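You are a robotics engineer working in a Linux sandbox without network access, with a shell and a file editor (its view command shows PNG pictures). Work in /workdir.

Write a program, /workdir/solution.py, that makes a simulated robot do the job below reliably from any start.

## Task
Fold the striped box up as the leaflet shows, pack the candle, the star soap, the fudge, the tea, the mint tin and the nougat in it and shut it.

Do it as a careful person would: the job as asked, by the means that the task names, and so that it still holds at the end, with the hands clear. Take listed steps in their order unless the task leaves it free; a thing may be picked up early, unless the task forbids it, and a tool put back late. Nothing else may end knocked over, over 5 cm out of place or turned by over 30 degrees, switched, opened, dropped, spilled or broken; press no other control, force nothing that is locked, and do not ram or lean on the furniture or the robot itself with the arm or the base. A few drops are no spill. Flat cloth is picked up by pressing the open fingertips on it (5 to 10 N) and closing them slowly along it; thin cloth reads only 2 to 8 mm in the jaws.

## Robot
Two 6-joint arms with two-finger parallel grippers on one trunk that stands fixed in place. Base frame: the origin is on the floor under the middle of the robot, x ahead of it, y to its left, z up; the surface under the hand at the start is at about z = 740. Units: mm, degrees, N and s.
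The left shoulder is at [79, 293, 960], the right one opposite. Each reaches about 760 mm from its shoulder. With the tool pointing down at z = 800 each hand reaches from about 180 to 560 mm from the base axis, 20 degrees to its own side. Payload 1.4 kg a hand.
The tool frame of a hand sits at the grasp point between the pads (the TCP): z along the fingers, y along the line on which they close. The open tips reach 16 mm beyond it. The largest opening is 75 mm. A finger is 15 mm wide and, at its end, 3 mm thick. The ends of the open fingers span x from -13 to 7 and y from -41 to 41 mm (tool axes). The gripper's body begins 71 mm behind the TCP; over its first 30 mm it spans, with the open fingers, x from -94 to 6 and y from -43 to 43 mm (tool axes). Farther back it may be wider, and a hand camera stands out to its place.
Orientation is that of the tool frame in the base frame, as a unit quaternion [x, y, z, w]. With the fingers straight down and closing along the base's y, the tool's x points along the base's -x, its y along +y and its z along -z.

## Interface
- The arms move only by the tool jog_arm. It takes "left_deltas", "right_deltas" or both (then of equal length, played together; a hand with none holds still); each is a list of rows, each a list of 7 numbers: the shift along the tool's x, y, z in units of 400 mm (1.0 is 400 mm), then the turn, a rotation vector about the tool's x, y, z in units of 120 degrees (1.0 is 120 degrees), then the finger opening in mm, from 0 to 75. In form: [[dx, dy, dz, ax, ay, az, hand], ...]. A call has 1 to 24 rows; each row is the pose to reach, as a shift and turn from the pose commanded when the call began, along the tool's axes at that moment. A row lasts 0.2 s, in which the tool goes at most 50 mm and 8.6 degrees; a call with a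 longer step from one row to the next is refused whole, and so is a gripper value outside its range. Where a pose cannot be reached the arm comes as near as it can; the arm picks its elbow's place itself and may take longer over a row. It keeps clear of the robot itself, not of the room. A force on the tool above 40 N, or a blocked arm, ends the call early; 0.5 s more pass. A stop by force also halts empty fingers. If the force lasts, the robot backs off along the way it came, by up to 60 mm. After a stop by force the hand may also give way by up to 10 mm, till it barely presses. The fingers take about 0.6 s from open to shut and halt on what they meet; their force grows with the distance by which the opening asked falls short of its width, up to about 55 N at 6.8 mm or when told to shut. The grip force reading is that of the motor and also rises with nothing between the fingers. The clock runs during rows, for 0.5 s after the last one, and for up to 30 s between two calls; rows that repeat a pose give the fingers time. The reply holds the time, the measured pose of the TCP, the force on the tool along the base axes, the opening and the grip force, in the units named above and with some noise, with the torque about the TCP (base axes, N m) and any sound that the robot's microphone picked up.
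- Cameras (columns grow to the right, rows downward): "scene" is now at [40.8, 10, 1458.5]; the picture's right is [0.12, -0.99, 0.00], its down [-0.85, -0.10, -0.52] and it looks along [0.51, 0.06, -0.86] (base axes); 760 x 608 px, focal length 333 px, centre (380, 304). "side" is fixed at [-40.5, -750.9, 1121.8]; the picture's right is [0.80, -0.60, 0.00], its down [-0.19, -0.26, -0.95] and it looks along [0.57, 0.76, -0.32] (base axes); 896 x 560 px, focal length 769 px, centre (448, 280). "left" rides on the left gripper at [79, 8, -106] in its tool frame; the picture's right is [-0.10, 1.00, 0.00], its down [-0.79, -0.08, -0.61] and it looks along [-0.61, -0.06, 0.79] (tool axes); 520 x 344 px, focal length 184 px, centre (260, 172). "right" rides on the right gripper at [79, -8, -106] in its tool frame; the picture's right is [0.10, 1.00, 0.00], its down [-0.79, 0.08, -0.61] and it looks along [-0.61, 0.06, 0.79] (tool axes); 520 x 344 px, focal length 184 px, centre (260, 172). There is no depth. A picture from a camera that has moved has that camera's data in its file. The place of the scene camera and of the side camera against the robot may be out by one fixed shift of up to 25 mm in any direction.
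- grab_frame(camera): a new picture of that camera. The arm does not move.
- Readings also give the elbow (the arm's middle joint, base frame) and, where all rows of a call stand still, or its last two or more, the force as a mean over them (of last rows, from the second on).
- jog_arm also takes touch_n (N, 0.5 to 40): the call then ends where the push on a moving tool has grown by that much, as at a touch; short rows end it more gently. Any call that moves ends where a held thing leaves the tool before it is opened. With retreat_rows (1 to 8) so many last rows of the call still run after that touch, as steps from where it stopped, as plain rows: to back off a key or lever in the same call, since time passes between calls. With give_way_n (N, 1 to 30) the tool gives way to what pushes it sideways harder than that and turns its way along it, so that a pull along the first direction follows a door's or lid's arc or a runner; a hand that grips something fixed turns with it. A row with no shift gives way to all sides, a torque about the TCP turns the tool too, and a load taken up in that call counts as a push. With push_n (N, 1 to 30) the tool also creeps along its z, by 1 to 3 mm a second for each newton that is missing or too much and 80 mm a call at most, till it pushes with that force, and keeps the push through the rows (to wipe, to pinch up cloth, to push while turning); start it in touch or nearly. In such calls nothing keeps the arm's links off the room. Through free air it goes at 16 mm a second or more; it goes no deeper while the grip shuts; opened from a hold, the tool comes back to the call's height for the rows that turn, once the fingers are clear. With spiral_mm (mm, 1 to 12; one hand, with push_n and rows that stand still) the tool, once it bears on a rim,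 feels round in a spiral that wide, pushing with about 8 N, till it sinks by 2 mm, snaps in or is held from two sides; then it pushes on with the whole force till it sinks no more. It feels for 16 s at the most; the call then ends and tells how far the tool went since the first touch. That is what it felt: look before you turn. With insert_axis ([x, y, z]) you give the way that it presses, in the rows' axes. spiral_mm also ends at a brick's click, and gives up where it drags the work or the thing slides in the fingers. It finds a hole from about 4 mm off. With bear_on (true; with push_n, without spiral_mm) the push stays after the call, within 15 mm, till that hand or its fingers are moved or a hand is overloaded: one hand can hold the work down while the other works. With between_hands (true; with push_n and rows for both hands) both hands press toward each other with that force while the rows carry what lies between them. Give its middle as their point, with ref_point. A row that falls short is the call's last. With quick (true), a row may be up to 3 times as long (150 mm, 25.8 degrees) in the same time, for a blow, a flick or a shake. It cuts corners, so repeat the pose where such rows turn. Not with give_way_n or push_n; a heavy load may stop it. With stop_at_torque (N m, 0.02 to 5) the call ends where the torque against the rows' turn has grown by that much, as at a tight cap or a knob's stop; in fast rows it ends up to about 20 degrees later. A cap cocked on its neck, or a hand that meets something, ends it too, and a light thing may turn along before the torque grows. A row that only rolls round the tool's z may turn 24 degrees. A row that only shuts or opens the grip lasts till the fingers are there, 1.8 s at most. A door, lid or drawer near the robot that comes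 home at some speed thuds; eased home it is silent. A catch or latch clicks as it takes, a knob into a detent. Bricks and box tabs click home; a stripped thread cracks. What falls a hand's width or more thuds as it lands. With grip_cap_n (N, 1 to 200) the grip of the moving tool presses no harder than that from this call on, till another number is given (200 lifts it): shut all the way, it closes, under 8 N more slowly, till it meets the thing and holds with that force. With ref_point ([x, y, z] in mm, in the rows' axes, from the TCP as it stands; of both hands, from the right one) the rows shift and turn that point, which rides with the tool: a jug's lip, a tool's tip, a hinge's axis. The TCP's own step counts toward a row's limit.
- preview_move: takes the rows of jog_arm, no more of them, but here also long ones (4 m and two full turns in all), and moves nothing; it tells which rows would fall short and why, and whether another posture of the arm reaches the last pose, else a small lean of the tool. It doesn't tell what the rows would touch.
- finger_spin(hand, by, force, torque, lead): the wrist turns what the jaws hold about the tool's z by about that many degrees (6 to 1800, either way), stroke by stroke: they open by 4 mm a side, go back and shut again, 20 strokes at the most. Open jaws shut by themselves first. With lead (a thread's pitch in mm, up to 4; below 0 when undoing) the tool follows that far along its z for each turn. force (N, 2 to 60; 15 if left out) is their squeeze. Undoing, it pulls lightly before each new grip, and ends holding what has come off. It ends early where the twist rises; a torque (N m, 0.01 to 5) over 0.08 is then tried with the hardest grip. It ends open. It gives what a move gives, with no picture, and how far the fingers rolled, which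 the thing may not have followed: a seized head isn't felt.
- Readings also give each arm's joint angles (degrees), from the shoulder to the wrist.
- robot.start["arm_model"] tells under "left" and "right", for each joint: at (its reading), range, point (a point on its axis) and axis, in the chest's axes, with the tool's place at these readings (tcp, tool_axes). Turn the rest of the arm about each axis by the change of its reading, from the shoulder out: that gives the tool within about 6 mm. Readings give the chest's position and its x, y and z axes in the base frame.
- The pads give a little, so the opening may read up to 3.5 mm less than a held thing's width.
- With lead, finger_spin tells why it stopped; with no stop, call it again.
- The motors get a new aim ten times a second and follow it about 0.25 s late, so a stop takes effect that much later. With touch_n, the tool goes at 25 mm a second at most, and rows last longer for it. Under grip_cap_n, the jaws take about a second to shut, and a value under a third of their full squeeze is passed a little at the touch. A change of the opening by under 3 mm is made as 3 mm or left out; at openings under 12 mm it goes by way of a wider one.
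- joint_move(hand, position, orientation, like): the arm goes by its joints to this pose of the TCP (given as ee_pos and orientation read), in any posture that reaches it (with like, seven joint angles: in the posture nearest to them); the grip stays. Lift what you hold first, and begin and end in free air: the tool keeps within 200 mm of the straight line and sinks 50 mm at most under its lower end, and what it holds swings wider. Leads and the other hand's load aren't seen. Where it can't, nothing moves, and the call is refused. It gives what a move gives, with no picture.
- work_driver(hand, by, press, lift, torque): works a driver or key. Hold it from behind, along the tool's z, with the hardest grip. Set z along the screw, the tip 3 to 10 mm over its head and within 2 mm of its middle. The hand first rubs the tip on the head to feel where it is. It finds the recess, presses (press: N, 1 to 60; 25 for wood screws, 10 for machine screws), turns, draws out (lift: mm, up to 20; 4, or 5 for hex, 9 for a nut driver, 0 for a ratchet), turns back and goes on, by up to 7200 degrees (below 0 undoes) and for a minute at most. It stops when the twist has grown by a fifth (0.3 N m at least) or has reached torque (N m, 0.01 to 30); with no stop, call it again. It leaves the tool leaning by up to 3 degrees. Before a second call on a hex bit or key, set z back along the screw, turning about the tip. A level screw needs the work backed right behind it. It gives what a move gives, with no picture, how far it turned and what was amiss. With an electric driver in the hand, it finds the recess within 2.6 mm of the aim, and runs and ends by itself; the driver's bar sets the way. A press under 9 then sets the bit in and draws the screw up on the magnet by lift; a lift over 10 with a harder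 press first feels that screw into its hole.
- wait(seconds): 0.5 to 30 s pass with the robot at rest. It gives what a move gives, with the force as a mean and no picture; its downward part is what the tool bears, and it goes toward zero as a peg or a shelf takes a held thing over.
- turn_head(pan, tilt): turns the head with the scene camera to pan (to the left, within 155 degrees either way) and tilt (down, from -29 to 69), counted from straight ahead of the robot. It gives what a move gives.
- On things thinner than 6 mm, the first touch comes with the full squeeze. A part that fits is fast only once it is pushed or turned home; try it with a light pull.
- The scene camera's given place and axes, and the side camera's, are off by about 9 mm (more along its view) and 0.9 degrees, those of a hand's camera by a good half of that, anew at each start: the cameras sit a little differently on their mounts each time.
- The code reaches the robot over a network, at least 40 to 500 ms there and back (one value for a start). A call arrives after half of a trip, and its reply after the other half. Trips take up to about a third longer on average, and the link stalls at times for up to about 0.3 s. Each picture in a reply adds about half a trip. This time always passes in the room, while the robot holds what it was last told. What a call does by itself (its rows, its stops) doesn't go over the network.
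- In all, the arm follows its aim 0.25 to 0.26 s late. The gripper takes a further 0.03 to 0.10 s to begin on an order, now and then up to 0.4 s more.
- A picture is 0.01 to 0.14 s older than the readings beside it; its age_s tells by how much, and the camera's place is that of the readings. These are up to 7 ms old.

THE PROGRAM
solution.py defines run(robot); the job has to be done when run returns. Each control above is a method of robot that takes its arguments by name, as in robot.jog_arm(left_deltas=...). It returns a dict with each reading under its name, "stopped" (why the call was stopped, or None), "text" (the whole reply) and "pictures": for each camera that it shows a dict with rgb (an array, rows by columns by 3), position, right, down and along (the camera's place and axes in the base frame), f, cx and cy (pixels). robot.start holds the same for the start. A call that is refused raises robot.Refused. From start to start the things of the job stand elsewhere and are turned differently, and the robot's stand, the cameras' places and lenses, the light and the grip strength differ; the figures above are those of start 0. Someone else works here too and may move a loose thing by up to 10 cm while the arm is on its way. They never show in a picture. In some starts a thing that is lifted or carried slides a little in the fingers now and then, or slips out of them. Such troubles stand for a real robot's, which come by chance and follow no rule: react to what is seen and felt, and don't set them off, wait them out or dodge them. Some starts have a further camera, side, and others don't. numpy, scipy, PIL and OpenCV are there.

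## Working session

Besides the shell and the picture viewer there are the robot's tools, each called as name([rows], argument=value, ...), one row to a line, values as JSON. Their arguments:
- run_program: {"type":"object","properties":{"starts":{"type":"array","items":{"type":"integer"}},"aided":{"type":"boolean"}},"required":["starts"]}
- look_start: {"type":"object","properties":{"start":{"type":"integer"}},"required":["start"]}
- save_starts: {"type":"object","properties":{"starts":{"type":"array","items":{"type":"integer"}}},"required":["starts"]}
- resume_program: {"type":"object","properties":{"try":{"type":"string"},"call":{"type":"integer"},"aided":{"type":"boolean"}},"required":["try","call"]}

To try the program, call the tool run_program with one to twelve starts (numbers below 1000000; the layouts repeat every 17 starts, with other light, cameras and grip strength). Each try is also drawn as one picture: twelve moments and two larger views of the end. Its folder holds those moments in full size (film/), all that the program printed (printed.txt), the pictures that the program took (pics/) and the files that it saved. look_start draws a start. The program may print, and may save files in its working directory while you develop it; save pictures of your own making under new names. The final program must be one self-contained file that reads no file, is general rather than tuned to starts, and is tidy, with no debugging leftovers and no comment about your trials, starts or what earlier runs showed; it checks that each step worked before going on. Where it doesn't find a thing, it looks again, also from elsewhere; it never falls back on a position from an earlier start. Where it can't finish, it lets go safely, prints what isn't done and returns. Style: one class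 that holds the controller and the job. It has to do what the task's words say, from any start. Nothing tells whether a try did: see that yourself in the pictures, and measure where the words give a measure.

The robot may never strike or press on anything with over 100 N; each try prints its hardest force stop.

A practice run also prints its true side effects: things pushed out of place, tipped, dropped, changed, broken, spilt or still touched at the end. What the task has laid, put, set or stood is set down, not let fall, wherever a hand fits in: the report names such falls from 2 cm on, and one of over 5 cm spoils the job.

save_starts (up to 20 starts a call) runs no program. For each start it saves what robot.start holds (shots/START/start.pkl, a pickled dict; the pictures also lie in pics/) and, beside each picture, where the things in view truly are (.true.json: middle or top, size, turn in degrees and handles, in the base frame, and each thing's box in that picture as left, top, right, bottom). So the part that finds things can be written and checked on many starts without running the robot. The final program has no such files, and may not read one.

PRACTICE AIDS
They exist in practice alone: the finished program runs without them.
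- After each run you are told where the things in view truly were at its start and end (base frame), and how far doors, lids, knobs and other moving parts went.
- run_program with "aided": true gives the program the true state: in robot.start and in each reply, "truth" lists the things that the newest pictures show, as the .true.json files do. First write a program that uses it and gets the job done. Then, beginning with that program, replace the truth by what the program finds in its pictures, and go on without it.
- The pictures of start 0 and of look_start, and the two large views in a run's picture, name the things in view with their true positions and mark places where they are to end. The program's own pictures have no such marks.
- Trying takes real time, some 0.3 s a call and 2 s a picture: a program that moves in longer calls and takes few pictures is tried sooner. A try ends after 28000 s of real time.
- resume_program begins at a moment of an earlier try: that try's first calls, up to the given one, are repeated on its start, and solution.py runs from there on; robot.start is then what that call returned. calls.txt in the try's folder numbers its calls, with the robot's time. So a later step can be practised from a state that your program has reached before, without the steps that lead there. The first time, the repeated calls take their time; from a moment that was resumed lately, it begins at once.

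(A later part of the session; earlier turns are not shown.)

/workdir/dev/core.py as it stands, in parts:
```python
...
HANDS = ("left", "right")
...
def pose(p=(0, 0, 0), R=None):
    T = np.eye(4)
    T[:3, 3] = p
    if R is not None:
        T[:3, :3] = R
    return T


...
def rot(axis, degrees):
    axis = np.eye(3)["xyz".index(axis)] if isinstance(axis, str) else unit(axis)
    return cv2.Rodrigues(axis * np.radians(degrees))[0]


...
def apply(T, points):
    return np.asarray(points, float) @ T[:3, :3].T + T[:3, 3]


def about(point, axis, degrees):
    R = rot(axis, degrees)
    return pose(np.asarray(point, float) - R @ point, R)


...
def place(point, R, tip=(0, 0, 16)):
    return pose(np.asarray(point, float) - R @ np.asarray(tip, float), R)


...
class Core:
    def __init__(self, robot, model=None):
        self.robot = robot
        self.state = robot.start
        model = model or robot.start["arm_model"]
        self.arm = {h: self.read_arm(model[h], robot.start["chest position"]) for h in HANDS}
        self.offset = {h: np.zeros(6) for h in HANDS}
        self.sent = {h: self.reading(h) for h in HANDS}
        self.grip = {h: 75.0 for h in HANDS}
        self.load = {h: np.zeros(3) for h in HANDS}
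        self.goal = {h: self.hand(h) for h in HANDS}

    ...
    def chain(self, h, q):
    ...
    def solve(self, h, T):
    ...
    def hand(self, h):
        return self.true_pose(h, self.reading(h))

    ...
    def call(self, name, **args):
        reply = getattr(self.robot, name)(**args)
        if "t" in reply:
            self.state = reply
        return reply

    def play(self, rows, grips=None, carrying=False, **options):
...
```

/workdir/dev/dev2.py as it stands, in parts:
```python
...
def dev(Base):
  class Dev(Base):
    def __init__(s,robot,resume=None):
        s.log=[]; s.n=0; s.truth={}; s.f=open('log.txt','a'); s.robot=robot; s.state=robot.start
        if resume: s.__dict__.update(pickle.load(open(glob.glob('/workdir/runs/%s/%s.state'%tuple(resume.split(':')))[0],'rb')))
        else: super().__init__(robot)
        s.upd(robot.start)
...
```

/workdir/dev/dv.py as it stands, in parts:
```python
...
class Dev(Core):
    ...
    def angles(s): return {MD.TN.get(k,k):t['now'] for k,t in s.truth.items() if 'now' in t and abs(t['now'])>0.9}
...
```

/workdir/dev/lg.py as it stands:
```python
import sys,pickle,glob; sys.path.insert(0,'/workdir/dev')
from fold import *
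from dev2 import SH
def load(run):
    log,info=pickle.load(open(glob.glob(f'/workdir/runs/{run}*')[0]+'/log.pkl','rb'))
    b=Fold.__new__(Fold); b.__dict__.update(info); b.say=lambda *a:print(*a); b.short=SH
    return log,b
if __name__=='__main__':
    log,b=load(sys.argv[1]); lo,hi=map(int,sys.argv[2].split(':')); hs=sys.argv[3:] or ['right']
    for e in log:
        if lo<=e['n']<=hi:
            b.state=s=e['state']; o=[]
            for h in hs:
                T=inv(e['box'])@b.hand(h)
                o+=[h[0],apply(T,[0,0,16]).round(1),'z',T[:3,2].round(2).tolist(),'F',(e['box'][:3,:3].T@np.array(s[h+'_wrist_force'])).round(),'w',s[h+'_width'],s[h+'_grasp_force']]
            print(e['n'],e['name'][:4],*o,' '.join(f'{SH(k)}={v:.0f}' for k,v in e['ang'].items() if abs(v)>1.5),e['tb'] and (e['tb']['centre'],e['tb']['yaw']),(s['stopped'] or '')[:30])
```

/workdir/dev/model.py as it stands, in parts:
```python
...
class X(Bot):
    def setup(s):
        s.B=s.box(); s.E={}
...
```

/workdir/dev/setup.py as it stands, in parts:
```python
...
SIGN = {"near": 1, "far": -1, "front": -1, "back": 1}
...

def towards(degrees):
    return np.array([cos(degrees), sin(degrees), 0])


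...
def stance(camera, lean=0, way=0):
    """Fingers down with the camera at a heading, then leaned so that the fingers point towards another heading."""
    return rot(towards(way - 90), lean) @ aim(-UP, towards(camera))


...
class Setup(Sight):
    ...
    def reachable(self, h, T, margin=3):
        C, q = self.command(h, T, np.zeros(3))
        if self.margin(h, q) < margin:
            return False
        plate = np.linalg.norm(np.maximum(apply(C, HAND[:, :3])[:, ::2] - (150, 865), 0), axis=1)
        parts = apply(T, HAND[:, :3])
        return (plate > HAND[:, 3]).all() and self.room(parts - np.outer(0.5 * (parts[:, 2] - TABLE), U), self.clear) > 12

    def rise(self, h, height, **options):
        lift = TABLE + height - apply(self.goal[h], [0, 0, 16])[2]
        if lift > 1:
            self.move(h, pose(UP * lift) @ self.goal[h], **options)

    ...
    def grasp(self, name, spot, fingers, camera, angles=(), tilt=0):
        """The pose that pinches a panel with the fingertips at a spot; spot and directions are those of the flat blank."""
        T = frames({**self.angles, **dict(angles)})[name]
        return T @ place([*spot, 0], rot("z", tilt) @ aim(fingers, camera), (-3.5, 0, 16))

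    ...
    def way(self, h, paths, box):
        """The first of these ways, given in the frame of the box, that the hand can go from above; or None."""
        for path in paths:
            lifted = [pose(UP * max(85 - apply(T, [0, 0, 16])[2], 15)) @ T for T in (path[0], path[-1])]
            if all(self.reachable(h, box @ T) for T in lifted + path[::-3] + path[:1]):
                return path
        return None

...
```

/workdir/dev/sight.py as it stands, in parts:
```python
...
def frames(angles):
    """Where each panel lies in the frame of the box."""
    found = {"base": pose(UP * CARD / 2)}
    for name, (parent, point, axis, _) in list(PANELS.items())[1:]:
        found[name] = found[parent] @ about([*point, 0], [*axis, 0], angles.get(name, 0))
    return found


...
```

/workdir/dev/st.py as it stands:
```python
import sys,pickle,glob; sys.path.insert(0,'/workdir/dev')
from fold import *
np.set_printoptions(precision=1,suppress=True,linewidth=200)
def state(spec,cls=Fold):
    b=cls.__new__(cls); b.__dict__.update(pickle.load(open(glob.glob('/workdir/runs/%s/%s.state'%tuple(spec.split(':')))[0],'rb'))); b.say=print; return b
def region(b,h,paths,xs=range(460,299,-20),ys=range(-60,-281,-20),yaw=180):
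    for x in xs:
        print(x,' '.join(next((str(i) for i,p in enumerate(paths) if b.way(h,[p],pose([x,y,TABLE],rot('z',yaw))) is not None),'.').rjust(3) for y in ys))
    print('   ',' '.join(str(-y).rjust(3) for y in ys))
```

resume_program(try="046_start12", call=402, aided=true)

```text
start 12: the program ran to its end; ended at 836 s after 18 calls; force stops 0; side effects: treats front is still touched; treats inner is still touched; picture: runs/047_start12/film.png
truly, at the start (base frame, mm): striped box middle [349.0, -190.0, 741.0], turned 172.0 degrees; candle middle [415.0, 219.0, 759.0], turned 26.0 degrees; striped box inside top [349.0, -192.0, 742.0], turned 172.0 degrees; star soap middle [479.0, 247.0, 758.0], turned 13.0 degrees; fudge middle [444.0, 144.0, 758.0], turned 109.0 degrees; tea middle [509.0, 170.0, 759.0], turned 28.0 degrees; mint tin middle [474.0, 70.0, 758.0], turned 10.0 degrees; nougat middle [539.0, 96.0, 758.0], turned 116.0 degrees; striped box front wall middle [363.0, -96.0, 741.0], turned to -0.0 degrees (shut 90.0, open 0.0); striped box wall top middle [367.0, -68.0, 741.0], turned to -0.0 degrees (shut 90.0, open 0.0); striped box inner wall middle [371.0, -40.0, 741.0], turned to -0.0 degrees (shut 90.0, open 0.0); striped box right front ear middle [248.0, -78.0, 741.0], turned to -0.0 degrees (shut 90.0, open 0.0); striped box right side middle [233.0, -173.0, 741.0], turned to -0.0 degrees (shut 90.0, open 0.0); treats board middle [477.0, 157.0, 744.0], turned 22.0 degrees; striped box left front ear middle [479.0, -112.0, 741.0], turned to -0.0 degrees (shut 90.0, open 0.0); striped box left side middle [465.0, -207.0, 741.0], turned to -0.0 degrees (shut 90.0, open 0.0)
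truly, at the end (base frame, mm): striped box middle [387.0, -201.0, 742.0], turned 179.0 degrees; candle middle [415.0, 219.0, 759.0], turned 26.0 degrees; striped box inside top [387.0, -202.0, 743.0], turned 179.0 degrees; star soap middle [479.0, 247.0, 758.0], turned 13.0 degrees; fudge middle [444.0, 144.0, 758.0], turned 109.0 degrees; tea middle [509.0, 170.0, 759.0], turned 28.0 degrees; mint tin middle [474.0, 70.0, 758.0], turned 10.0 degrees; nougat middle [539.0, 96.0, 758.0], turned 116.0 degrees; striped box right front ear middle [326.0, -133.0, 767.0], turned to 89.6 degrees (shut 90.0, open 0.0); striped box inner wall middle [388.0, -135.0, 767.0], turned to 88.6 degrees (shut 90.0, open 0.0); striped box front wall middle [388.0, -131.0, 767.0], turned to 89.5 degrees (shut 90.0, open 0.0); striped box wall top middle [388.0, -133.0, 793.0], turned to 91.9 degrees (shut 90.0, open 0.0); striped box right side middle [296.0, -200.0, 768.0], turned to 89.3 degrees (shut 90.0, open 0.0); striped box left front ear middle [450.0, -134.0, 767.0], turned to 89.6 degrees (shut 90.0, open 0.0); striped box left side middle [479.0, -202.0, 768.0], turned to 89.3 degrees (shut 90.0, open 0.0); striped box right back ear middle [283.0, -292.0, 768.0], turned to -25.4 degrees (shut 90.0, open 0.0)
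truly, parts that move: striped box front wall turns from 90 (shut) to 0 (open) degrees: -0 at the start, -0 to 90.6 on the way, 89.5 at the end; striped box wall top turns from 90 (shut) to 0 (open) degrees: -0 at the start, -0 to 91.9 on the way, 91.9 at the end; striped box inner wall turns from 90 (shut) to 0 (open) degrees: -0 at the start, -0 to 126.5 on the way, 88.6 at the end; striped box right front ear turns from 90 (shut) to 0 (open) degrees: -0 at the start, -0 to 91.2 on the way, 89.6 at the end; striped box right side turns from 90 (shut) to 0 (open) degrees: -0 at the start, -0 to 89.3 on the way, 89.3 at the end; striped box left front ear turns from 90 (shut) to 0 (open) degrees: -0 at the start, -0 to 91.2 on the way, 89.6 at the end; striped box left side turns from 90 (shut) to 0 (open) degrees: -0 at the start, -0 to 89.3 on the way, 89.3 at the end; striped box back wall turns from 90 (shut) to 0 (open) degrees: 0.2 at the start, -1.1 to 0.2 on the way, -1.1 at the end
```

```bash
cd /workdir; cut -c1-200 runs/047_start12/log.txt
```

```text
404 815s 15 [-61.4 -69.3  54.4] [ 2.  2. 18.] L [-1.  1. -1.] 5.8 12.8 [90.5, 55.0, 124.5, 88.2, 88.2] [388 -201 1 y180 t1]
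406 817s opened [-61.2 -68.   53.3] [ 0.  0. 15.] L [ 1. -2. -0.] 9.4 0.4 [90.5, 73.4, 102.7, 88.8, 88.8] [388 -201 0 y179 t0]
408 818s 30 [-59.3 -67.8  50.1] [ 2.  2. 28.] L [ 1. -2. -1.] 9.4 0.1 [90.5, 73.4, 102.7, 88.8, 88.8] [388 -201 0 y179 t0]
410 823s 38 [-58.2 -66.9  46.8] [ 1.  1. 30.] L [ 1. -2. -0.] 9.4 0.5 [90.5, 73.4, 102.6, 88.8, 88.8] [388 -201 0 y179 t0]
412 825s sq8 [-58.3 -67.7  46.4] [ 1.  2. 30.] L [ 2. -4.  1.] 6.1 18.8 [89.8, 87.1, 93.5, 89.1, 89.1] [388 -201 1 y179 t1]
413 828s    # ['heard: click, click']
414 828s sq40 [-58.3 -67.7  46.4] [ 1.  1. 30.] L [-2.  3.  0.] 5.8 33.4 [89.8, 89.1, 91.4, 89.2, 89.2] [388 -201 1 y179 t1]
416 830s opened [-58.2 -67.   46.5] [ 1.  1. 30.] L [ 1. -2. -1.] 14.0 0.1 [90.5, 90.2, 89.8, 89.3, 89.3] [388 -201 0 y179 t0]
418 832s sq8 [-58.1 -67.4  46.5] [ 2.  1. 30.] L [ 1. -1. -0.] 6.8 4.9 [90.2, 90.9, 89.6, 89.3, 89.3] [387 -201 0 y179 t0]
```

View /workdir/v/b.png

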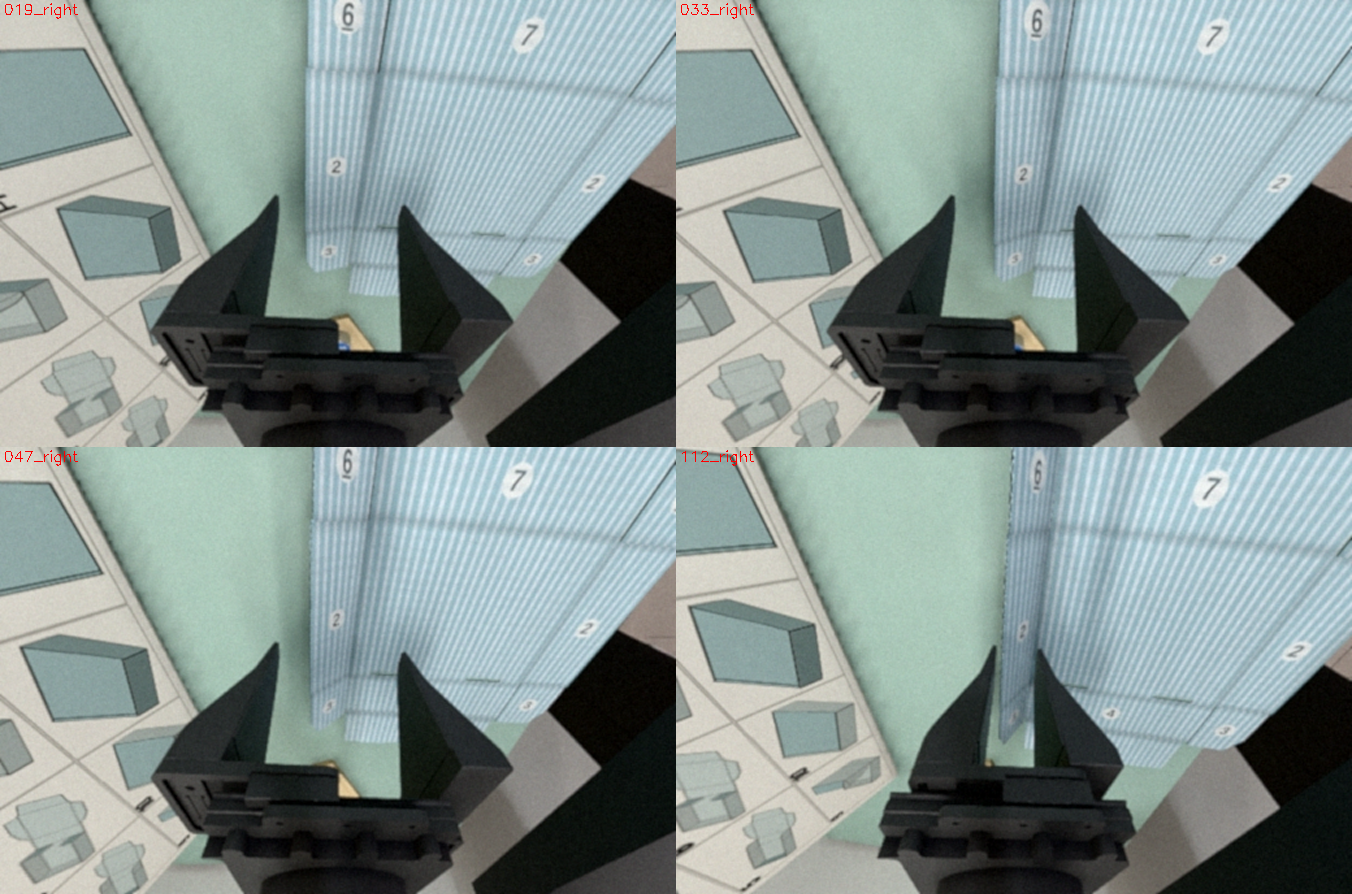

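```bash
cd /workdir; python3 - <<'EOF_PY'
s=open('dev/setup.py').read()
s=s.replace('''

def towards(degrees):''','''# Balls that fill a hand.
BALLS = np.array([(-3, 0, 3, 13), (-12, 0, -28, 27), (-22, 0, -75, 43), (-62, 0, -75, 43), (85, 0, -118, 30), (30, 0, -130, 20), (-44, 0, -130, 42)], float)


def towards(degrees):''',1)
s=s.replace('''    def rise(self, h, height''','''    def gap(self, left, right):
        """How much room there is between the two arms with the hands at these poses."""
        balls = []
        for h, T in zip(HANDS, (left, right)):
            joints = self.chain(h, self.solve(h, T))[1]
            links = np.linspace(joints[2:4], joints[3:5], 6).reshape(-1, 3)
            balls.append((np.r_[apply(T, BALLS[:, :3]), links], np.r_[BALLS[:, 3], [42] * len(links)]))
        (a, ra), (b, rb) = balls
        return (np.linalg.norm(a[:, None] - b, axis=2) - ra[:, None] - rb).min()

    def rise(self, h, height''',1)
open('dev/setup.py','w').write(s)
s=open('dev/core.py').read()
s=s.replace('''            self.state = reply
''','''            self.state = reply
            self.clicks += sum(line.count("click") for line in reply["text"].splitlines() if line.startswith("heard"))
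''').replace('''        self.state = robot.start
''','''        self.state = robot.start
        self.clicks = 0
''')
open('dev/core.py','w').write(s)
s=open('dev/dev2.py').read()
s=s.replace("s.log=[]; s.n=0;","s.log=[]; s.n=0; s.clicks=0;")
open('dev/dev2.py','w').write(s)
EOF_PY
cd dev; python3 - <<'EOF_PY'
from st import *
import lg
for run in ('042_start12','043_start12','044_start12','046_start12','047_start12'):
    log,b=lg.load(run); g=[]
    for e in log:
        b.state=e['state']; g.append((round(b.gap(b.hand('left'),b.hand('right'))),e['n']))
    print(run,sorted(g)[:5], [x for x in g if x[1] in(322,323,341,342,352,422)])
b=state('046_start12:h'); print(b.box[:3,3])
b.angles.update({'front':90,'near side':90,'far side':90})
for box in (b.box,pose([-30,20,0])@b.box):
  for end in 'near','far':
    s=SIGN[end]; name=end+' back ear'
    for lean in (0,12,25):
      for sg in (1,):
        path=[b.grasp(name,(s*129,106),-s*U,-s*V,{name:t},lean*(-1)) for t in np.linspace(-25,152,20)]
        ok=b.way('right',[path],box) is not None
        o=[]
        for u,tilt in ((-65,-15),(-65,0),(-65,15),(60,10),(60,25),(70,35)):
            H=place([u,-67,25],rot('y',tilt)@stance(0))
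            o.append((b.way('left',[[H]],box) is not None,round(min(b.gap(box@H,box@T) for T in path))))
        H=b.grasp("near side",(126,-25),-U,-V,{},-25); o.append((b.way('left',[[H]],box) is not None,round(min(b.gap(box@H,box@T) for T in path))))
        print(end,lean,path[0][:3,2].round(2).tolist(),ok,o)
EOF_PY
```

```text
042_start12 [(-16, 352), (-15, 353), (-7, 346), (-7, 347), (-6, 340)] [(99, 322), (99, 323), (44, 341), (44, 342), (-16, 352)]
043_start12 [(-6, 351), (-5, 353), (-4, 352), (50, 391), (51, 392)] [(-4, 352)]
044_start12 [(21, 422), (21, 423), (32, 421), (35, 417), (35, 418)] [(21, 422)]
046_start12 [(14, 411), (14, 412), (14, 413), (14, 414), (15, 405)] []
047_start12 [(13, 409), (13, 410), (14, 407), (14, 408), (14, 413)] []
[ 371.6 -203.6  740. ]
near 0 [-0.0, 0.0, -1.0] True [(False, 16), (False, -11), (False, -24), (True, -36), (True, -37), (False, -31), (True, -46)]
near 12 [0.09, 0.19, -0.98] True [(False, 29), (False, 4), (False, -6), (True, -16), (True, -18), (False, -18), (True, -63)]
near 25 [0.18, 0.38, -0.91] False [(False, 37), (False, 5), (False, -17), (True, -32), (True, -36), (False, -34), (True, -56)]
far 0 [0.0, 0.0, -1.0] True [(False, -34), (False, -28), (False, -28), (True, -10), (True, 0), (False, 19), (True, 4)]
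far 12 [0.09, -0.19, -0.98] False [(False, -35), (False, -37), (False, -36), (True, -41), (True, -33), (False, -12), (True, -27)]
far 25 [0.18, -0.38, -0.91] False [(False, -20), (False, -23), (False, -38), (True, -67), (True, -55), (False, -34), (True, -43)]
near 0 [-0.0, 0.0, -1.0] False [(False, 16), (False, -11), (False, -24), (True, -36), (False, -37), (False, -31), (True, -46)]
near 12 [0.09, 0.19, -0.98] False [(False, 29), (False, 4), (False, -6), (True, -16), (False, -18), (False, -18), (True, -63)]
near 25 [0.18, 0.38, -0.91] False [(False, 37), (False, 5), (False, -17), (True, -32), (False, -36), (False, -34), (True, -56)]
far 0 [0.0, 0.0, -1.0] True [(False, -34), (False, -28), (False, -28), (True, -10), (False, 0), (False, 19), (True, 4)]
far 12 [0.09, -0.19, -0.98] True [(False, -35), (False, -37), (False, -36), (True, -41), (False, -33), (False, -12), (True, -27)]
far 25 [0.18, -0.38, -0.91] False [(False, -20), (False, -23), (False, -38), (True, -67), (False, -55), (False, -34), (True, -43)]
```

```bash
cd /workdir/dev; cat >> st.py <<'EOF_PY'
def cloud():
    out={}
    for n,(_,_,_,o) in PANELS.items():
        o=np.array(o,np.float32); g=np.stack(np.meshgrid(np.arange(o[:,0].min(),o[:,0].max()+.1,3.),np.arange(o[:,1].min(),o[:,1].max()+.1,3.)),-1).reshape(-1,2)
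        g=np.array([p for p in g if cv2.pointPolygonTest(o,tuple(map(float,p)),False)>=0]+list(RIM[1][RIM[0]==n][:,:2])+list(o))
        out[n]=np.c_[g,np.zeros(len(g))]
    return out
CL=cloud()
def clear(T,w,angles,skip=()):
    """least distance (about) from the hand to panels; T in the box frame"""
    F=frames(angles); best=(999,'')
    for n,P in CL.items():
        if n in skip: continue
        x,y,z=apply(inv(T)@F[n],P).T; h=16-z; y=abs(y)
        fing=np.max([x-7,(-13-0.62*h-x)*.85,w/2-y,(y-(w/2+3+0.47*h))*.9,-h,h-87],0)
        body=np.max([x-6,-100-x,y-43,np.where(x<-50,71,87)-h,h-200],0)
        cam=np.max([x-105,60-x,y-28,112-h,h-165],0)
        for d,t in((fing,'fing'),(body,'body'),(cam,'cam')): best=min(best,(round(d.min()),t+' '+n))
    return best
EOF_PY
python3 - <<'EOF_PY'
from st import *
b=state('046_start12:h')
b.angles.update({'front':90,'top':90,'inner':90,'near side':90,'far side':90}|{f'{e} {r} ear':90 for e in('near','far') for r in('front','back')})
def ok(h,path,box): return all(b.reachable(h,box@T) for T in path)
boxes=[(x,y) for x in(330,360,390,420) for y in(-130,-170,-210)]
print(boxes)
for end in 'near','far':
  s=SIGN[end]; name=end+' wing'
  for back in 50,70,88:
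    for cam in 1,-1:
      for tilt in 0,20,35,50:
        tw=np.linspace(0,150,11)
        path=[b.grasp(name,(s*117,218),-V,s*cam*U,{name:t,'back':back},-s*tilt) for t in tw]
        cl=[clear(T,1.5,{**b.angles,name:t,'back':back},[name]) for T,t in zip(path,tw)]
        n=next((i for i,c in enumerate(cl) if c[0]<3),11)
        if n<8: continue
        r=[next((i for i,T in enumerate(path) if not b.reachable('right',pose([x,y,TABLE],rot('z',180))@T)),11) for x,y in boxes]
        if max(r)>=8: print(end,back,'cam','out' if cam>0 else 'in',tilt,'clear to',15*(n-1),cl[min(n,10)],' '.join(f'{15*(k-1):3d}' for k in r))
EOF_PY
```

```text
[(330, -130), (330, -170), (330, -210), (360, -130), (360, -170), (360, -210), (390, -130), (390, -170), (390, -210), (420, -130), (420, -170), (420, -210)]
near 50 cam out 35 clear to 120 (-4, 'fing flap') -15 -15 -15 -15 -15 -15 -15 -15 -15 135 -15 -15
near 70 cam out 35 clear to 120 (-4, 'fing flap')  90 105 120  90 105 105  90 105 105  90 105 105
near 70 cam out 50 clear to 135 (-5, 'fing flap') -15  75  90  75  75  90  75  90 105  75  90 105
far 70 cam in 0 clear to 105 (-3, 'fing flap') 120 105 105 120 105 105 120 105 -15 -15 -15 -15
far 88 cam in 0 clear to 105 (-3, 'fing flap') 135 120 120 135 120 120 -15 -15 120 -15 -15 -15
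```

```bash
cd /workdir/dev; python3 - <<'EOF_PY'
from st import *
b=state('046_start12:h')
b.angles.update({'front':90,'top':90,'inner':90,'near side':90,'far side':90}|{f'{e} {r} ear':90 for e in('near','far') for r in('front','back')})
boxes=[(x,y) for x in(330,360,390,420) for y in(-130,-170,-210)]
B=[pose([x,y,TABLE],rot('z',180)) for x,y in boxes]
print(' '*34,boxes)
def row(tag,h,path,B=B): print(tag.ljust(34),' '.join(f"{next((i for i,T in enumerate(path) if not b.reachable(h,box@T)),len(path)):3d}" for box in B),'of',len(path))
hold=lambda u,t:place([u,-67,24],rot('y',t)@stance(0),(-3.5,0,16))
for u,t in(0,0),(0,15),(40,15),(40,25):
    row(f'left tilt {u} {t}','left',[about([0,-70,0],U,a)@hold(u,t) for a in range(0,46,5)])
for cam in 1,-1:
  for tilt in 0,15:
    row(f'right flap box tilt40 {cam} {tilt}','right',[about([0,-70,0],U,a)@b.grasp('flap',(0,280),-V,cam*U,{'back':k},-tilt) for a,k in[(40,0),(30,12),(20,24),(10,35),(0,45),(0,60),(0,75),(0,90)]])
    for back in 25,50:
      row(f'flap rotate {back} {cam} {tilt}','right',[b.grasp('flap',(0,280),-V,cam*U,{'back':back,'flap':k},-tilt) for k in range(20,140,10)])
for end in 'near','far':
    s=SIGN[end]
    stop=place([-s*65,-73,22],stance(0,35,90))
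    row('stop '+end,'left',[stop]); 
    path=[b.grasp(end+' back ear',(s*129,106),-s*U,-s*V,{end+' back ear':t}) for t in np.linspace(-25,155,10)]
    row('ear '+end,'right',path); print([round(b.gap(B[4]@stop,B[4]@T)) for T in path])
for end in 'near','far':
  s=SIGN[end]; name=end+' wing'
  for back in 55,70,86:
    for cam in 1,-1:
      for tilt in 0,10,20,30:
        tw=np.linspace(0,150,11)
        path=[b.grasp(name,(s*122,219),-V,s*cam*U,{name:t,'back':back},-s*tilt) for t in tw]
        cl=[clear(T,1.5,{**b.angles,name:t,'back':back},[name]) for T,t in zip(path,tw)]
        n=next((i for i,c in enumerate(cl) if c[0]<2),11)
        if n<8: continue
        r=[next((i for i,T in enumerate(path) if not b.reachable('right',pose([x,y,TABLE],rot('z',yaw))@T)),11) for x,y in[(340,-170),(380,-170)] for yaw in (150,165,180,195,210)]
        if max(r)>=8: print(end,back,'cam','out' if cam>0 else 'in',tilt,'clear to',15*(n-1),' '.join(f'{15*(k-1):3d}' for k in r), min(round(b.gap(B[4]@hold(0,10),B[4]@T)) for T in path[:9]))
EOF_PY
```

```text
                                   [(330, -130), (330, -170), (330, -210), (360, -130), (360, -170), (360, -210), (390, -130), (390, -170), (390, -210), (420, -130), (420, -170), (420, -210)]
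left tilt 0 0                       10  10   0  10   0   0  10   0   0   0   0   0 of 10
left tilt 0 15                      10  10  10  10  10  10  10  10   0  10   0   0 of 10
left tilt 40 15                      0   0   0  10  10  10  10  10  10  10  10   0 of 10
left tilt 40 25                      0   0   0  10  10  10  10  10  10  10  10  10 of 10
right flap box tilt40 1 0            0   0   0   0   0   0   0   0   0   0   0   0 of 8
flap rotate 25 1 0                  12  12   0  12  12   0  12   0   0  12   0   0 of 12
flap rotate 50 1 0                   9   9  10   8   9  10   8   9  10   8   9  10 of 12
right flap box tilt40 1 15           8   0   0   8   8   0   8   8   0   8   0   0 of 8
flap rotate 25 1 15                 12  12  12  12  12  12  12  12  12  12  12  12 of 12
flap rotate 50 1 15                 10  11  11  10  11  11  10  11  11  10  11  11 of 12
right flap box tilt40 -1 0           0   0   0   0   0   0   0   0   0   0   0   0 of 8
flap rotate 25 -1 0                  0   0   0   0   0   0   0   0   0   0   0   0 of 12
flap rotate 50 -1 0                  0   0   0   0   0   0   0   0   0   0   0   0 of 12
right flap box tilt40 -1 15          0   0   0   0   0   0   0   0   0   0   0   0 of 8
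flap rotate 25 -1 15                 0   0   0   0   0   0   0   0   0   0   0   0 of 12
flap rotate 50 -1 15                 0   0   0   0   0   0   0   0   0   0   0   0 of 12
stop near                            1   1   1   1   1   1   1   1   1   1   0   0 of 1
ear near                             0   0   0   0  10  10   0  10  10   0  10  10 of 10
[124, 125, 133, 147, 163, 147, 117, 93, 75, 59]
stop far                             1   1   1   1   1   1   1   1   1   1   1   1 of 1
ear far                             10  10  10  10  10  10  10  10  10  10  10  10 of 10
[111, 113, 116, 122, 129, 128, 121, 86, 55, 43]
near 55 cam out 30 clear to 120 -15 -15 135 150 135 -15 -15 135 135 120 64
near 70 cam out 30 clear to 120  15  75 105 120 135  45  75 105 120 135 0
near 70 cam in 0 clear to 105 150 -15 -15 -15 -15 -15 -15 -15 -15 -15 69
near 70 cam in 10 clear to 120 150 -15 -15 -15 -15 150 -15 -15 -15 -15 51
near 70 cam in 20 clear to 135 150 -15 -15 -15   0 150 -15 -15 -15 -15 34
near 86 cam out 30 clear to 120  15  45  75  90 120  30  60  75 105 120 -63
near 86 cam in 0 clear to 105 150 -15 -15 -15 -15 150 -15 -15 -15 -15 5
near 86 cam in 10 clear to 120 150 150 -15 -15 -15 150 -15 -15 -15 -15 -11
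near 86 cam in 20 clear to 135 150 150 -15 -15 -15 150 -15 -15 -15 -15 -25
near 86 cam in 30 clear to 135 150 150 -15 -15 -15 150 135 -15 -15 -15 -55
far 55 cam in 0 clear to 105 120 105  90 -15 -15 120 105 -15 -15 -15 126
far 55 cam in 10 clear to 120 135 120 -15 -15 -15 135 120 -15 -15 -15 108
far 55 cam in 20 clear to 135 135 -15 -15 -15 -15 135 -15 -15 -15 -15 89
far 70 cam in 0 clear to 105 135 120 105  90 -15 135 120 105 -15 -15 65
far 70 cam in 10 clear to 120 150 120 -15 -15 -15 150 120 -15 -15 -15 46
far 70 cam in 20 clear to 135 150 -15 -15 -15 -15 150 -15 -15 -15 -15 30
far 86 cam in 0 clear to 105 150 135 120 105 105 150 135 120 -15 -15 -1
far 86 cam in 10 clear to 120 150 135 -15 -15 -15 150 -15 -15 -15 -15 -18
```

```bash
cd /workdir; ls; ls dev runs | head -120; wc -l dev/*.py; cat dev/core.py
```

```text
dev
pics
runs
shots
solution.py
start0
state
v
dev:
__pycache__
cal0.py
cal1.py
cal2.py
cal3.py
cal4.py
cals.pkl
core.py
dev2.py
dv.py
ev.py
fold.py
fold_old.txt
lg.py
lib.py
model.py
mont.py
off.py
ov.py
setup.py
setup_old.txt
sight.py
st.py

runs:
002_start3
003_start8
004_start12
005_start8
006_start12
007_start12
008_start12
009_start12
010_start12
011_start12
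012_start12
013_start11
013_start12
013_start9
014_start12
015_start12
016_start12
017_start12
018_start12
019_start12
020_start12
020_start14
020_start3
021_start12
022_start12
023_start12
024_start12
025_start12
026_start12
027_start12
028_start12
029_start12
030_start12
031_start12
032_start12
033_start12
034_start12
035_start12
036_start12
037_start12
038_start12
039_start12
040_start12
041_start0
041_start12
041_start13
041_start3
042_start11
042_start12
042_start3
042_start7
043_start12
044_start12
045_start12
046_start12
047_start12
   26 dev/cal0.py
   27 dev/cal1.py
   31 dev/cal2.py
   57 dev/cal3.py
   61 dev/cal4.py
  246 dev/core.py
   44 dev/dev2.py
   46 dev/dv.py
   16 dev/ev.py
  198 dev/fold.py
   16 dev/lg.py
  110 dev/lib.py
   84 dev/model.py
   18 dev/mont.py
   23 dev/off.py
   23 dev/ov.py
  329 dev/setup.py
  307 dev/sight.py
   28 dev/st.py
 1690 total
import re
from contextlib import suppress

import cv2
import numpy as np
from scipy.spatial.transform import Rotation

HANDS = ("left", "right")
DOWN = np.diag([-1.0, 1.0, -1.0])
JOINTS = [0, 1, 3, 4, 5, 6]
STIFFNESS = np.array([220.0, 350.0, 190.0, 22.0, 14.0, 11.0])
SAG = np.array([0.0, 0.08, 0.03, 0.55, 0.9, 0.0])


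def pose(p=(0, 0, 0), R=None):
    T = np.eye(4)
    T[:3, 3] = p
    if R is not None:
        T[:3, :3] = R
    return T


def unit(v):
    v = np.asarray(v, float)
    return v / np.linalg.norm(v, axis=-1, keepdims=True)


def rot(axis, degrees):
    axis = np.eye(3)["xyz".index(axis)] if isinstance(axis, str) else unit(axis)
    return cv2.Rodrigues(axis * np.radians(degrees))[0]


def rotvec(R):
    return np.degrees(Rotation.from_matrix(R).as_rotvec())


def inv(T):
    return pose(-T[:3, :3].T @ T[:3, 3], T[:3, :3].T)


def apply(T, points):
    return np.asarray(points, float) @ T[:3, :3].T + T[:3, 3]


def about(point, axis, degrees):
    R = rot(axis, degrees)
    return pose(np.asarray(point, float) - R @ point, R)


def twist(x):
    return pose(x[:3], cv2.Rodrigues(np.radians(np.asarray(x[3:6], float)))[0])


def blend(A, B, share):
    turn = Rotation.from_matrix(A[:3, :3].T @ B[:3, :3]).as_rotvec() * share
    return pose(A[:3, 3] + share * (B[:3, 3] - A[:3, 3]), A[:3, :3] @ cv2.Rodrigues(turn)[0])


def steps(A, B, shift, turn):
    D = inv(A) @ B
    return int(np.ceil(max(np.linalg.norm(D[:3, 3]) / shift, np.linalg.norm(rotvec(D[:3, :3])) / turn, 0.01)))


def aim(fingers, camera):
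    z = unit(fingers)
    x = unit(np.asarray(camera, float) - z * (z @ camera))
    return np.c_[x, np.cross(z, x), z]


def place(point, R, tip=(0, 0, 16)):
    return pose(np.asarray(point, float) - R @ np.asarray(tip, float), R)


def sin(degrees):
    return np.sin(np.radians(degrees))


def cos(degrees):
    return np.cos(np.radians(degrees))


class Trouble(Exception):
    pass


class Core:
    def __init__(self, robot, model=None):
        self.robot = robot
        self.state = robot.start
        self.clicks = 0
        model = model or robot.start["arm_model"]
        self.arm = {h: self.read_arm(model[h], robot.start["chest position"]) for h in HANDS}
        self.offset = {h: np.zeros(6) for h in HANDS}
        self.sent = {h: self.reading(h) for h in HANDS}
        self.grip = {h: 75.0 for h in HANDS}
        self.load = {h: np.zeros(3) for h in HANDS}
        self.goal = {h: self.hand(h) for h in HANDS}

    @staticmethod
    def read_arm(model, chest):
        at = np.array(model["at"])[JOINTS]
        p = np.array(model["point"])[JOINTS] + [0, 0, round(chest[2], -1)]
        axes = unit(np.array(model["axis"])[JOINTS])
        wrist = p[5] + axes[5] * ((p[4] - p[5]) @ axes[5])
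        out = unit(np.r_[p[3, :2] - p[0, :2], 0])
        fore = p[3] - p[2]
        tcp = np.array(model["tcp"]) + [0, 0, round(chest[2], -1)]
        return dict(base=np.r_[p[0, :2], p[1, 2]], shoulder=(p[1] - p[0]) @ out,
                    upper=np.linalg.norm(p[2] - p[1]), fore=np.linalg.norm(fore),
                    kink=np.degrees(np.arctan2(fore @ out, fore[2])) - at[1] - at[2],
                    neck=np.linalg.norm(wrist - p[3]), wrist=np.array(model["tool_axes"]) @ (wrist - tcp),
                    range=np.array(model["range"])[JOINTS])

    def chain(self, h, q):
        a = self.arm[h]
        out, left, up = np.array([cos(q[0]), sin(q[0]), 0]), np.array([-sin(q[0]), cos(q[0]), 0]), np.array([0, 0, 1.0])
        lean = lambda angle: sin(angle) * out + cos(angle) * up
        pitch = q[1] + q[2] + q[3]
        shoulder = a["base"] + a["shoulder"] * out
        elbow = shoulder + a["upper"] * lean(q[1])
        knuckle = elbow + a["fore"] * lean(q[1] + q[2] + a["kink"])
        wrist = knuckle + a["neck"] * lean(pitch)
        z = lean(pitch) * sin(q[4]) + left * cos(q[4])
        x = lean(pitch + 90) * cos(q[5]) + np.cross(z, lean(pitch + 90)) * sin(q[5])
        R = np.c_[x, np.cross(z, x), z]
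        return (pose(wrist - R @ a["wrist"], R), np.array([a["base"], shoulder, elbow, knuckle, wrist, wrist]),
                np.array([up, left, left, left, lean(pitch + 90), z]))

    def solve(self, h, T):
        a = self.arm[h]
        w = apply(T, a["wrist"]) - a["base"]
        turn = np.degrees(np.arctan2(w[1], w[0]))
        out, left = np.array([cos(turn), sin(turn), 0]), np.array([-sin(turn), cos(turn), 0])
        x, z = T[:3, 0], T[:3, 2]
        pitch = np.degrees(np.arctan2(z @ out, z[2])) % 360
        r, s = w @ out - a["shoulder"] - a["neck"] * sin(pitch), w[2] - a["neck"] * cos(pitch)
        c = (r * r + s * s - a["upper"] ** 2 - a["fore"] ** 2) / (2 * a["upper"] * a["fore"])
        bend = np.degrees(np.arccos(np.clip(c, -1, 1))) - 100 * max(c - 0.94, 0) * 10
        lift = np.degrees(np.arctan2(r, s) - np.arctan2(a["fore"] * sin(bend), a["upper"] + a["fore"] * cos(bend)))
        e = cos(pitch) * out - sin(pitch) * np.array([0, 0, 1.0])
        roll = np.degrees(np.arctan2(x @ np.cross(z, e), x @ e))
        elbow = bend - a["kink"]
        return np.array([turn, lift, elbow, pitch - lift - elbow, np.degrees(np.arccos(np.clip(z @ left, -1, 1))), roll])

    def margin(self, h, q):
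        limits = self.arm[h]["range"]
        return min(np.minimum(q - limits[:, 0], limits[:, 1] - q).min(), q[2] + self.arm[h]["kink"] - 20)

    def torques(self, h, q, force):
        T, points, axes = self.chain(h, q)
        masses = [(1, points[1:3].mean(0), 1.3), (2, points[2:4].mean(0), 1.0), (4, points[4], 0.85), (5, apply(T, [-40, 0, -90]), 0.65)]
        weight = sum(np.where(np.arange(6) <= j, (np.cross(c - points, [0, 0, -9.8 * m]) * axes).sum(1), 0) for j, c, m in masses)
        return weight / 1000, (np.cross(apply(T, [0, 0, 16]) - points, force) * axes).sum(1) / 1000

    def true_pose(self, h, read, offset=None):
        q = self.solve(h, read)
        return self.chain(h, q + (self.offset[h] if offset is None else offset) + SAG * self.torques(h, q, np.zeros(3))[0])[0]

    def command(self, h, T, force):
        q = self.solve(h, T)
        weight, push = self.torques(h, q, force)
        q = q - self.offset[h] - SAG * weight + np.degrees(push / STIFFNESS)
        return self.chain(h, q)[0], q

    def reading(self, h):
        return pose(self.state[h + "_ee_pos"], Rotation.from_quat(self.state[h + "_orientation"]).as_matrix())

    def hand(self, h):
        return self.true_pose(h, self.reading(h))

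    def force(self, h):
        return np.array(self.state.get(h + "_mean force", self.state[h + "_wrist_force"]))

    def call(self, name, **args):
        reply = getattr(self.robot, name)(**args)
        if "t" in reply:
            self.state = reply
            self.clicks += sum(line.count("click") for line in reply["text"].splitlines() if line.startswith("heard"))
        return reply

    def play(self, rows, grips=None, carrying=False, **options):
        """Runs lists of commanded poses, one list a hand. Raises Trouble where they are cut short."""
        count = max(map(len, rows.values()))
        fill = lambda items: list(items) + list(items[-1:]) * (count - len(items))
        todo = {h: list(zip(fill(poses), fill((grips or {}).get(h) or [self.grip[h]]))) for h, poses in rows.items()}
        while any(todo.values()):
            gap, args = max(steps(self.sent[h], todo[h][0][0], 49, 8.5) for h in rows), {}
            for h in rows:
                T, width = todo[h][0]
                todo[h] = [(blend(self.sent[h], T, k / gap), width) for k in range(1, gap)] + todo[h]
                deltas = [(inv(self.sent[h]) @ T, width) for T, width in todo[h][:24]]
                args[h + "_deltas"] = [[*map(float, D[:3, 3] / 400), *map(float, rotvec(D[:3, :3]) / 120), float(np.clip(w, 0, 75))] for D, w in deltas]
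            reply = self.call("jog_arm", **args, **options)
            why = reply["stopped"] or next((line for line in reply["text"].splitlines() if "out of reach" in line or "blocked" in line), None)
            for h in rows:
                T, self.grip[h] = todo[h][:24][-1]
                self.sent[h] = self.reading(h) if why else T
            for h in HANDS if why else ():
                self.sync(h)
            done = 24
            if why and "held thing left" in why and not carrying:
                done = min(int(re.search(r"row (\d+)", reply["text"]).group(1)), *map(len, todo.values())) - 1
            elif why:
                for h in rows:
                    self.goal[h], self.load[h], self.grip[h] = self.true_pose(h, self.sent[h]), np.zeros(3), self.state[h + "_width"]
                raise Trouble(why)
            todo = {h: left[done:] for h, left in todo.items()}
        return reply

    def plan(self, h, path, grip=None, force=None, step=40, turn=7.5):
        """Rows through true poses in straight lines; grip and force (the push, base axes) hold for the end or for each pose."""
        path = [path] if isinstance(path, np.ndarray) and path.ndim == 2 else list(path)
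        force = np.zeros(3) if force is None else np.asarray(force, float)
        forces = force if force.ndim == 2 else np.linspace(self.load[h], force, len(path) + 1)[1:]
        gradual = np.ndim(grip) > 0
        grips = grip if gradual else [self.grip[h] if grip is None else grip] * len(path)
        rows, widths = [self.sent[h]], []
        last, push, width = self.goal[h], self.load[h], self.grip[h]
        for T, next_push, next_width in zip(path, forces, grips):
            count = steps(last, T, step, turn)
            for share in np.arange(1, count + 1) / count:
                C, q = self.command(h, blend(last, T, share), push + share * (next_push - push))
                if self.margin(h, q) < 0.5:
                    raise Trouble(f"the {h} hand can't reach {T[:3, 3].round()} {q.round()}")
                parts = steps(rows[-1], C, 48, 8.4)
                rows += [blend(rows[-1], C, k / parts) for k in range(1, parts + 1)]
                widths += [width + share * (next_width - width) if gradual else next_width] * parts
            last, push, width = T, next_push, next_width
        self.goal[h], self.load[h] = last, push
        return rows[1:], widths

    def move(self, h, path, grip=None, force=None, step=40, turn=7.5, rest=0, **options):
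        rows, widths = self.plan(h, path, grip, force, step, turn)
        return self.play({h: rows + rows[-1:] * rest}, {h: widths}, **options)

    def swing(self, h, T, grip=None, rest=1):
        """Takes a hand to a true pose by its joints."""
        start, end = self.solve(h, self.goal[h]), self.solve(h, T)
        n = int(abs(end - start).max() / 6) + 1
        return self.move(h, [self.chain(h, start + (end - start) * i / n)[0] for i in range(1, n + 1)], grip, step=47, turn=8.3, rest=rest)

    def sync(self, h):
        """Makes the robot's commanded pose the one that the program keeps."""
        T = self.sent[h]
        with suppress(self.robot.Refused):
            self.call("joint_move", hand=h, position=T[:3, 3].tolist(), orientation=Rotation.from_matrix(T[:3, :3]).as_quat().tolist())
```

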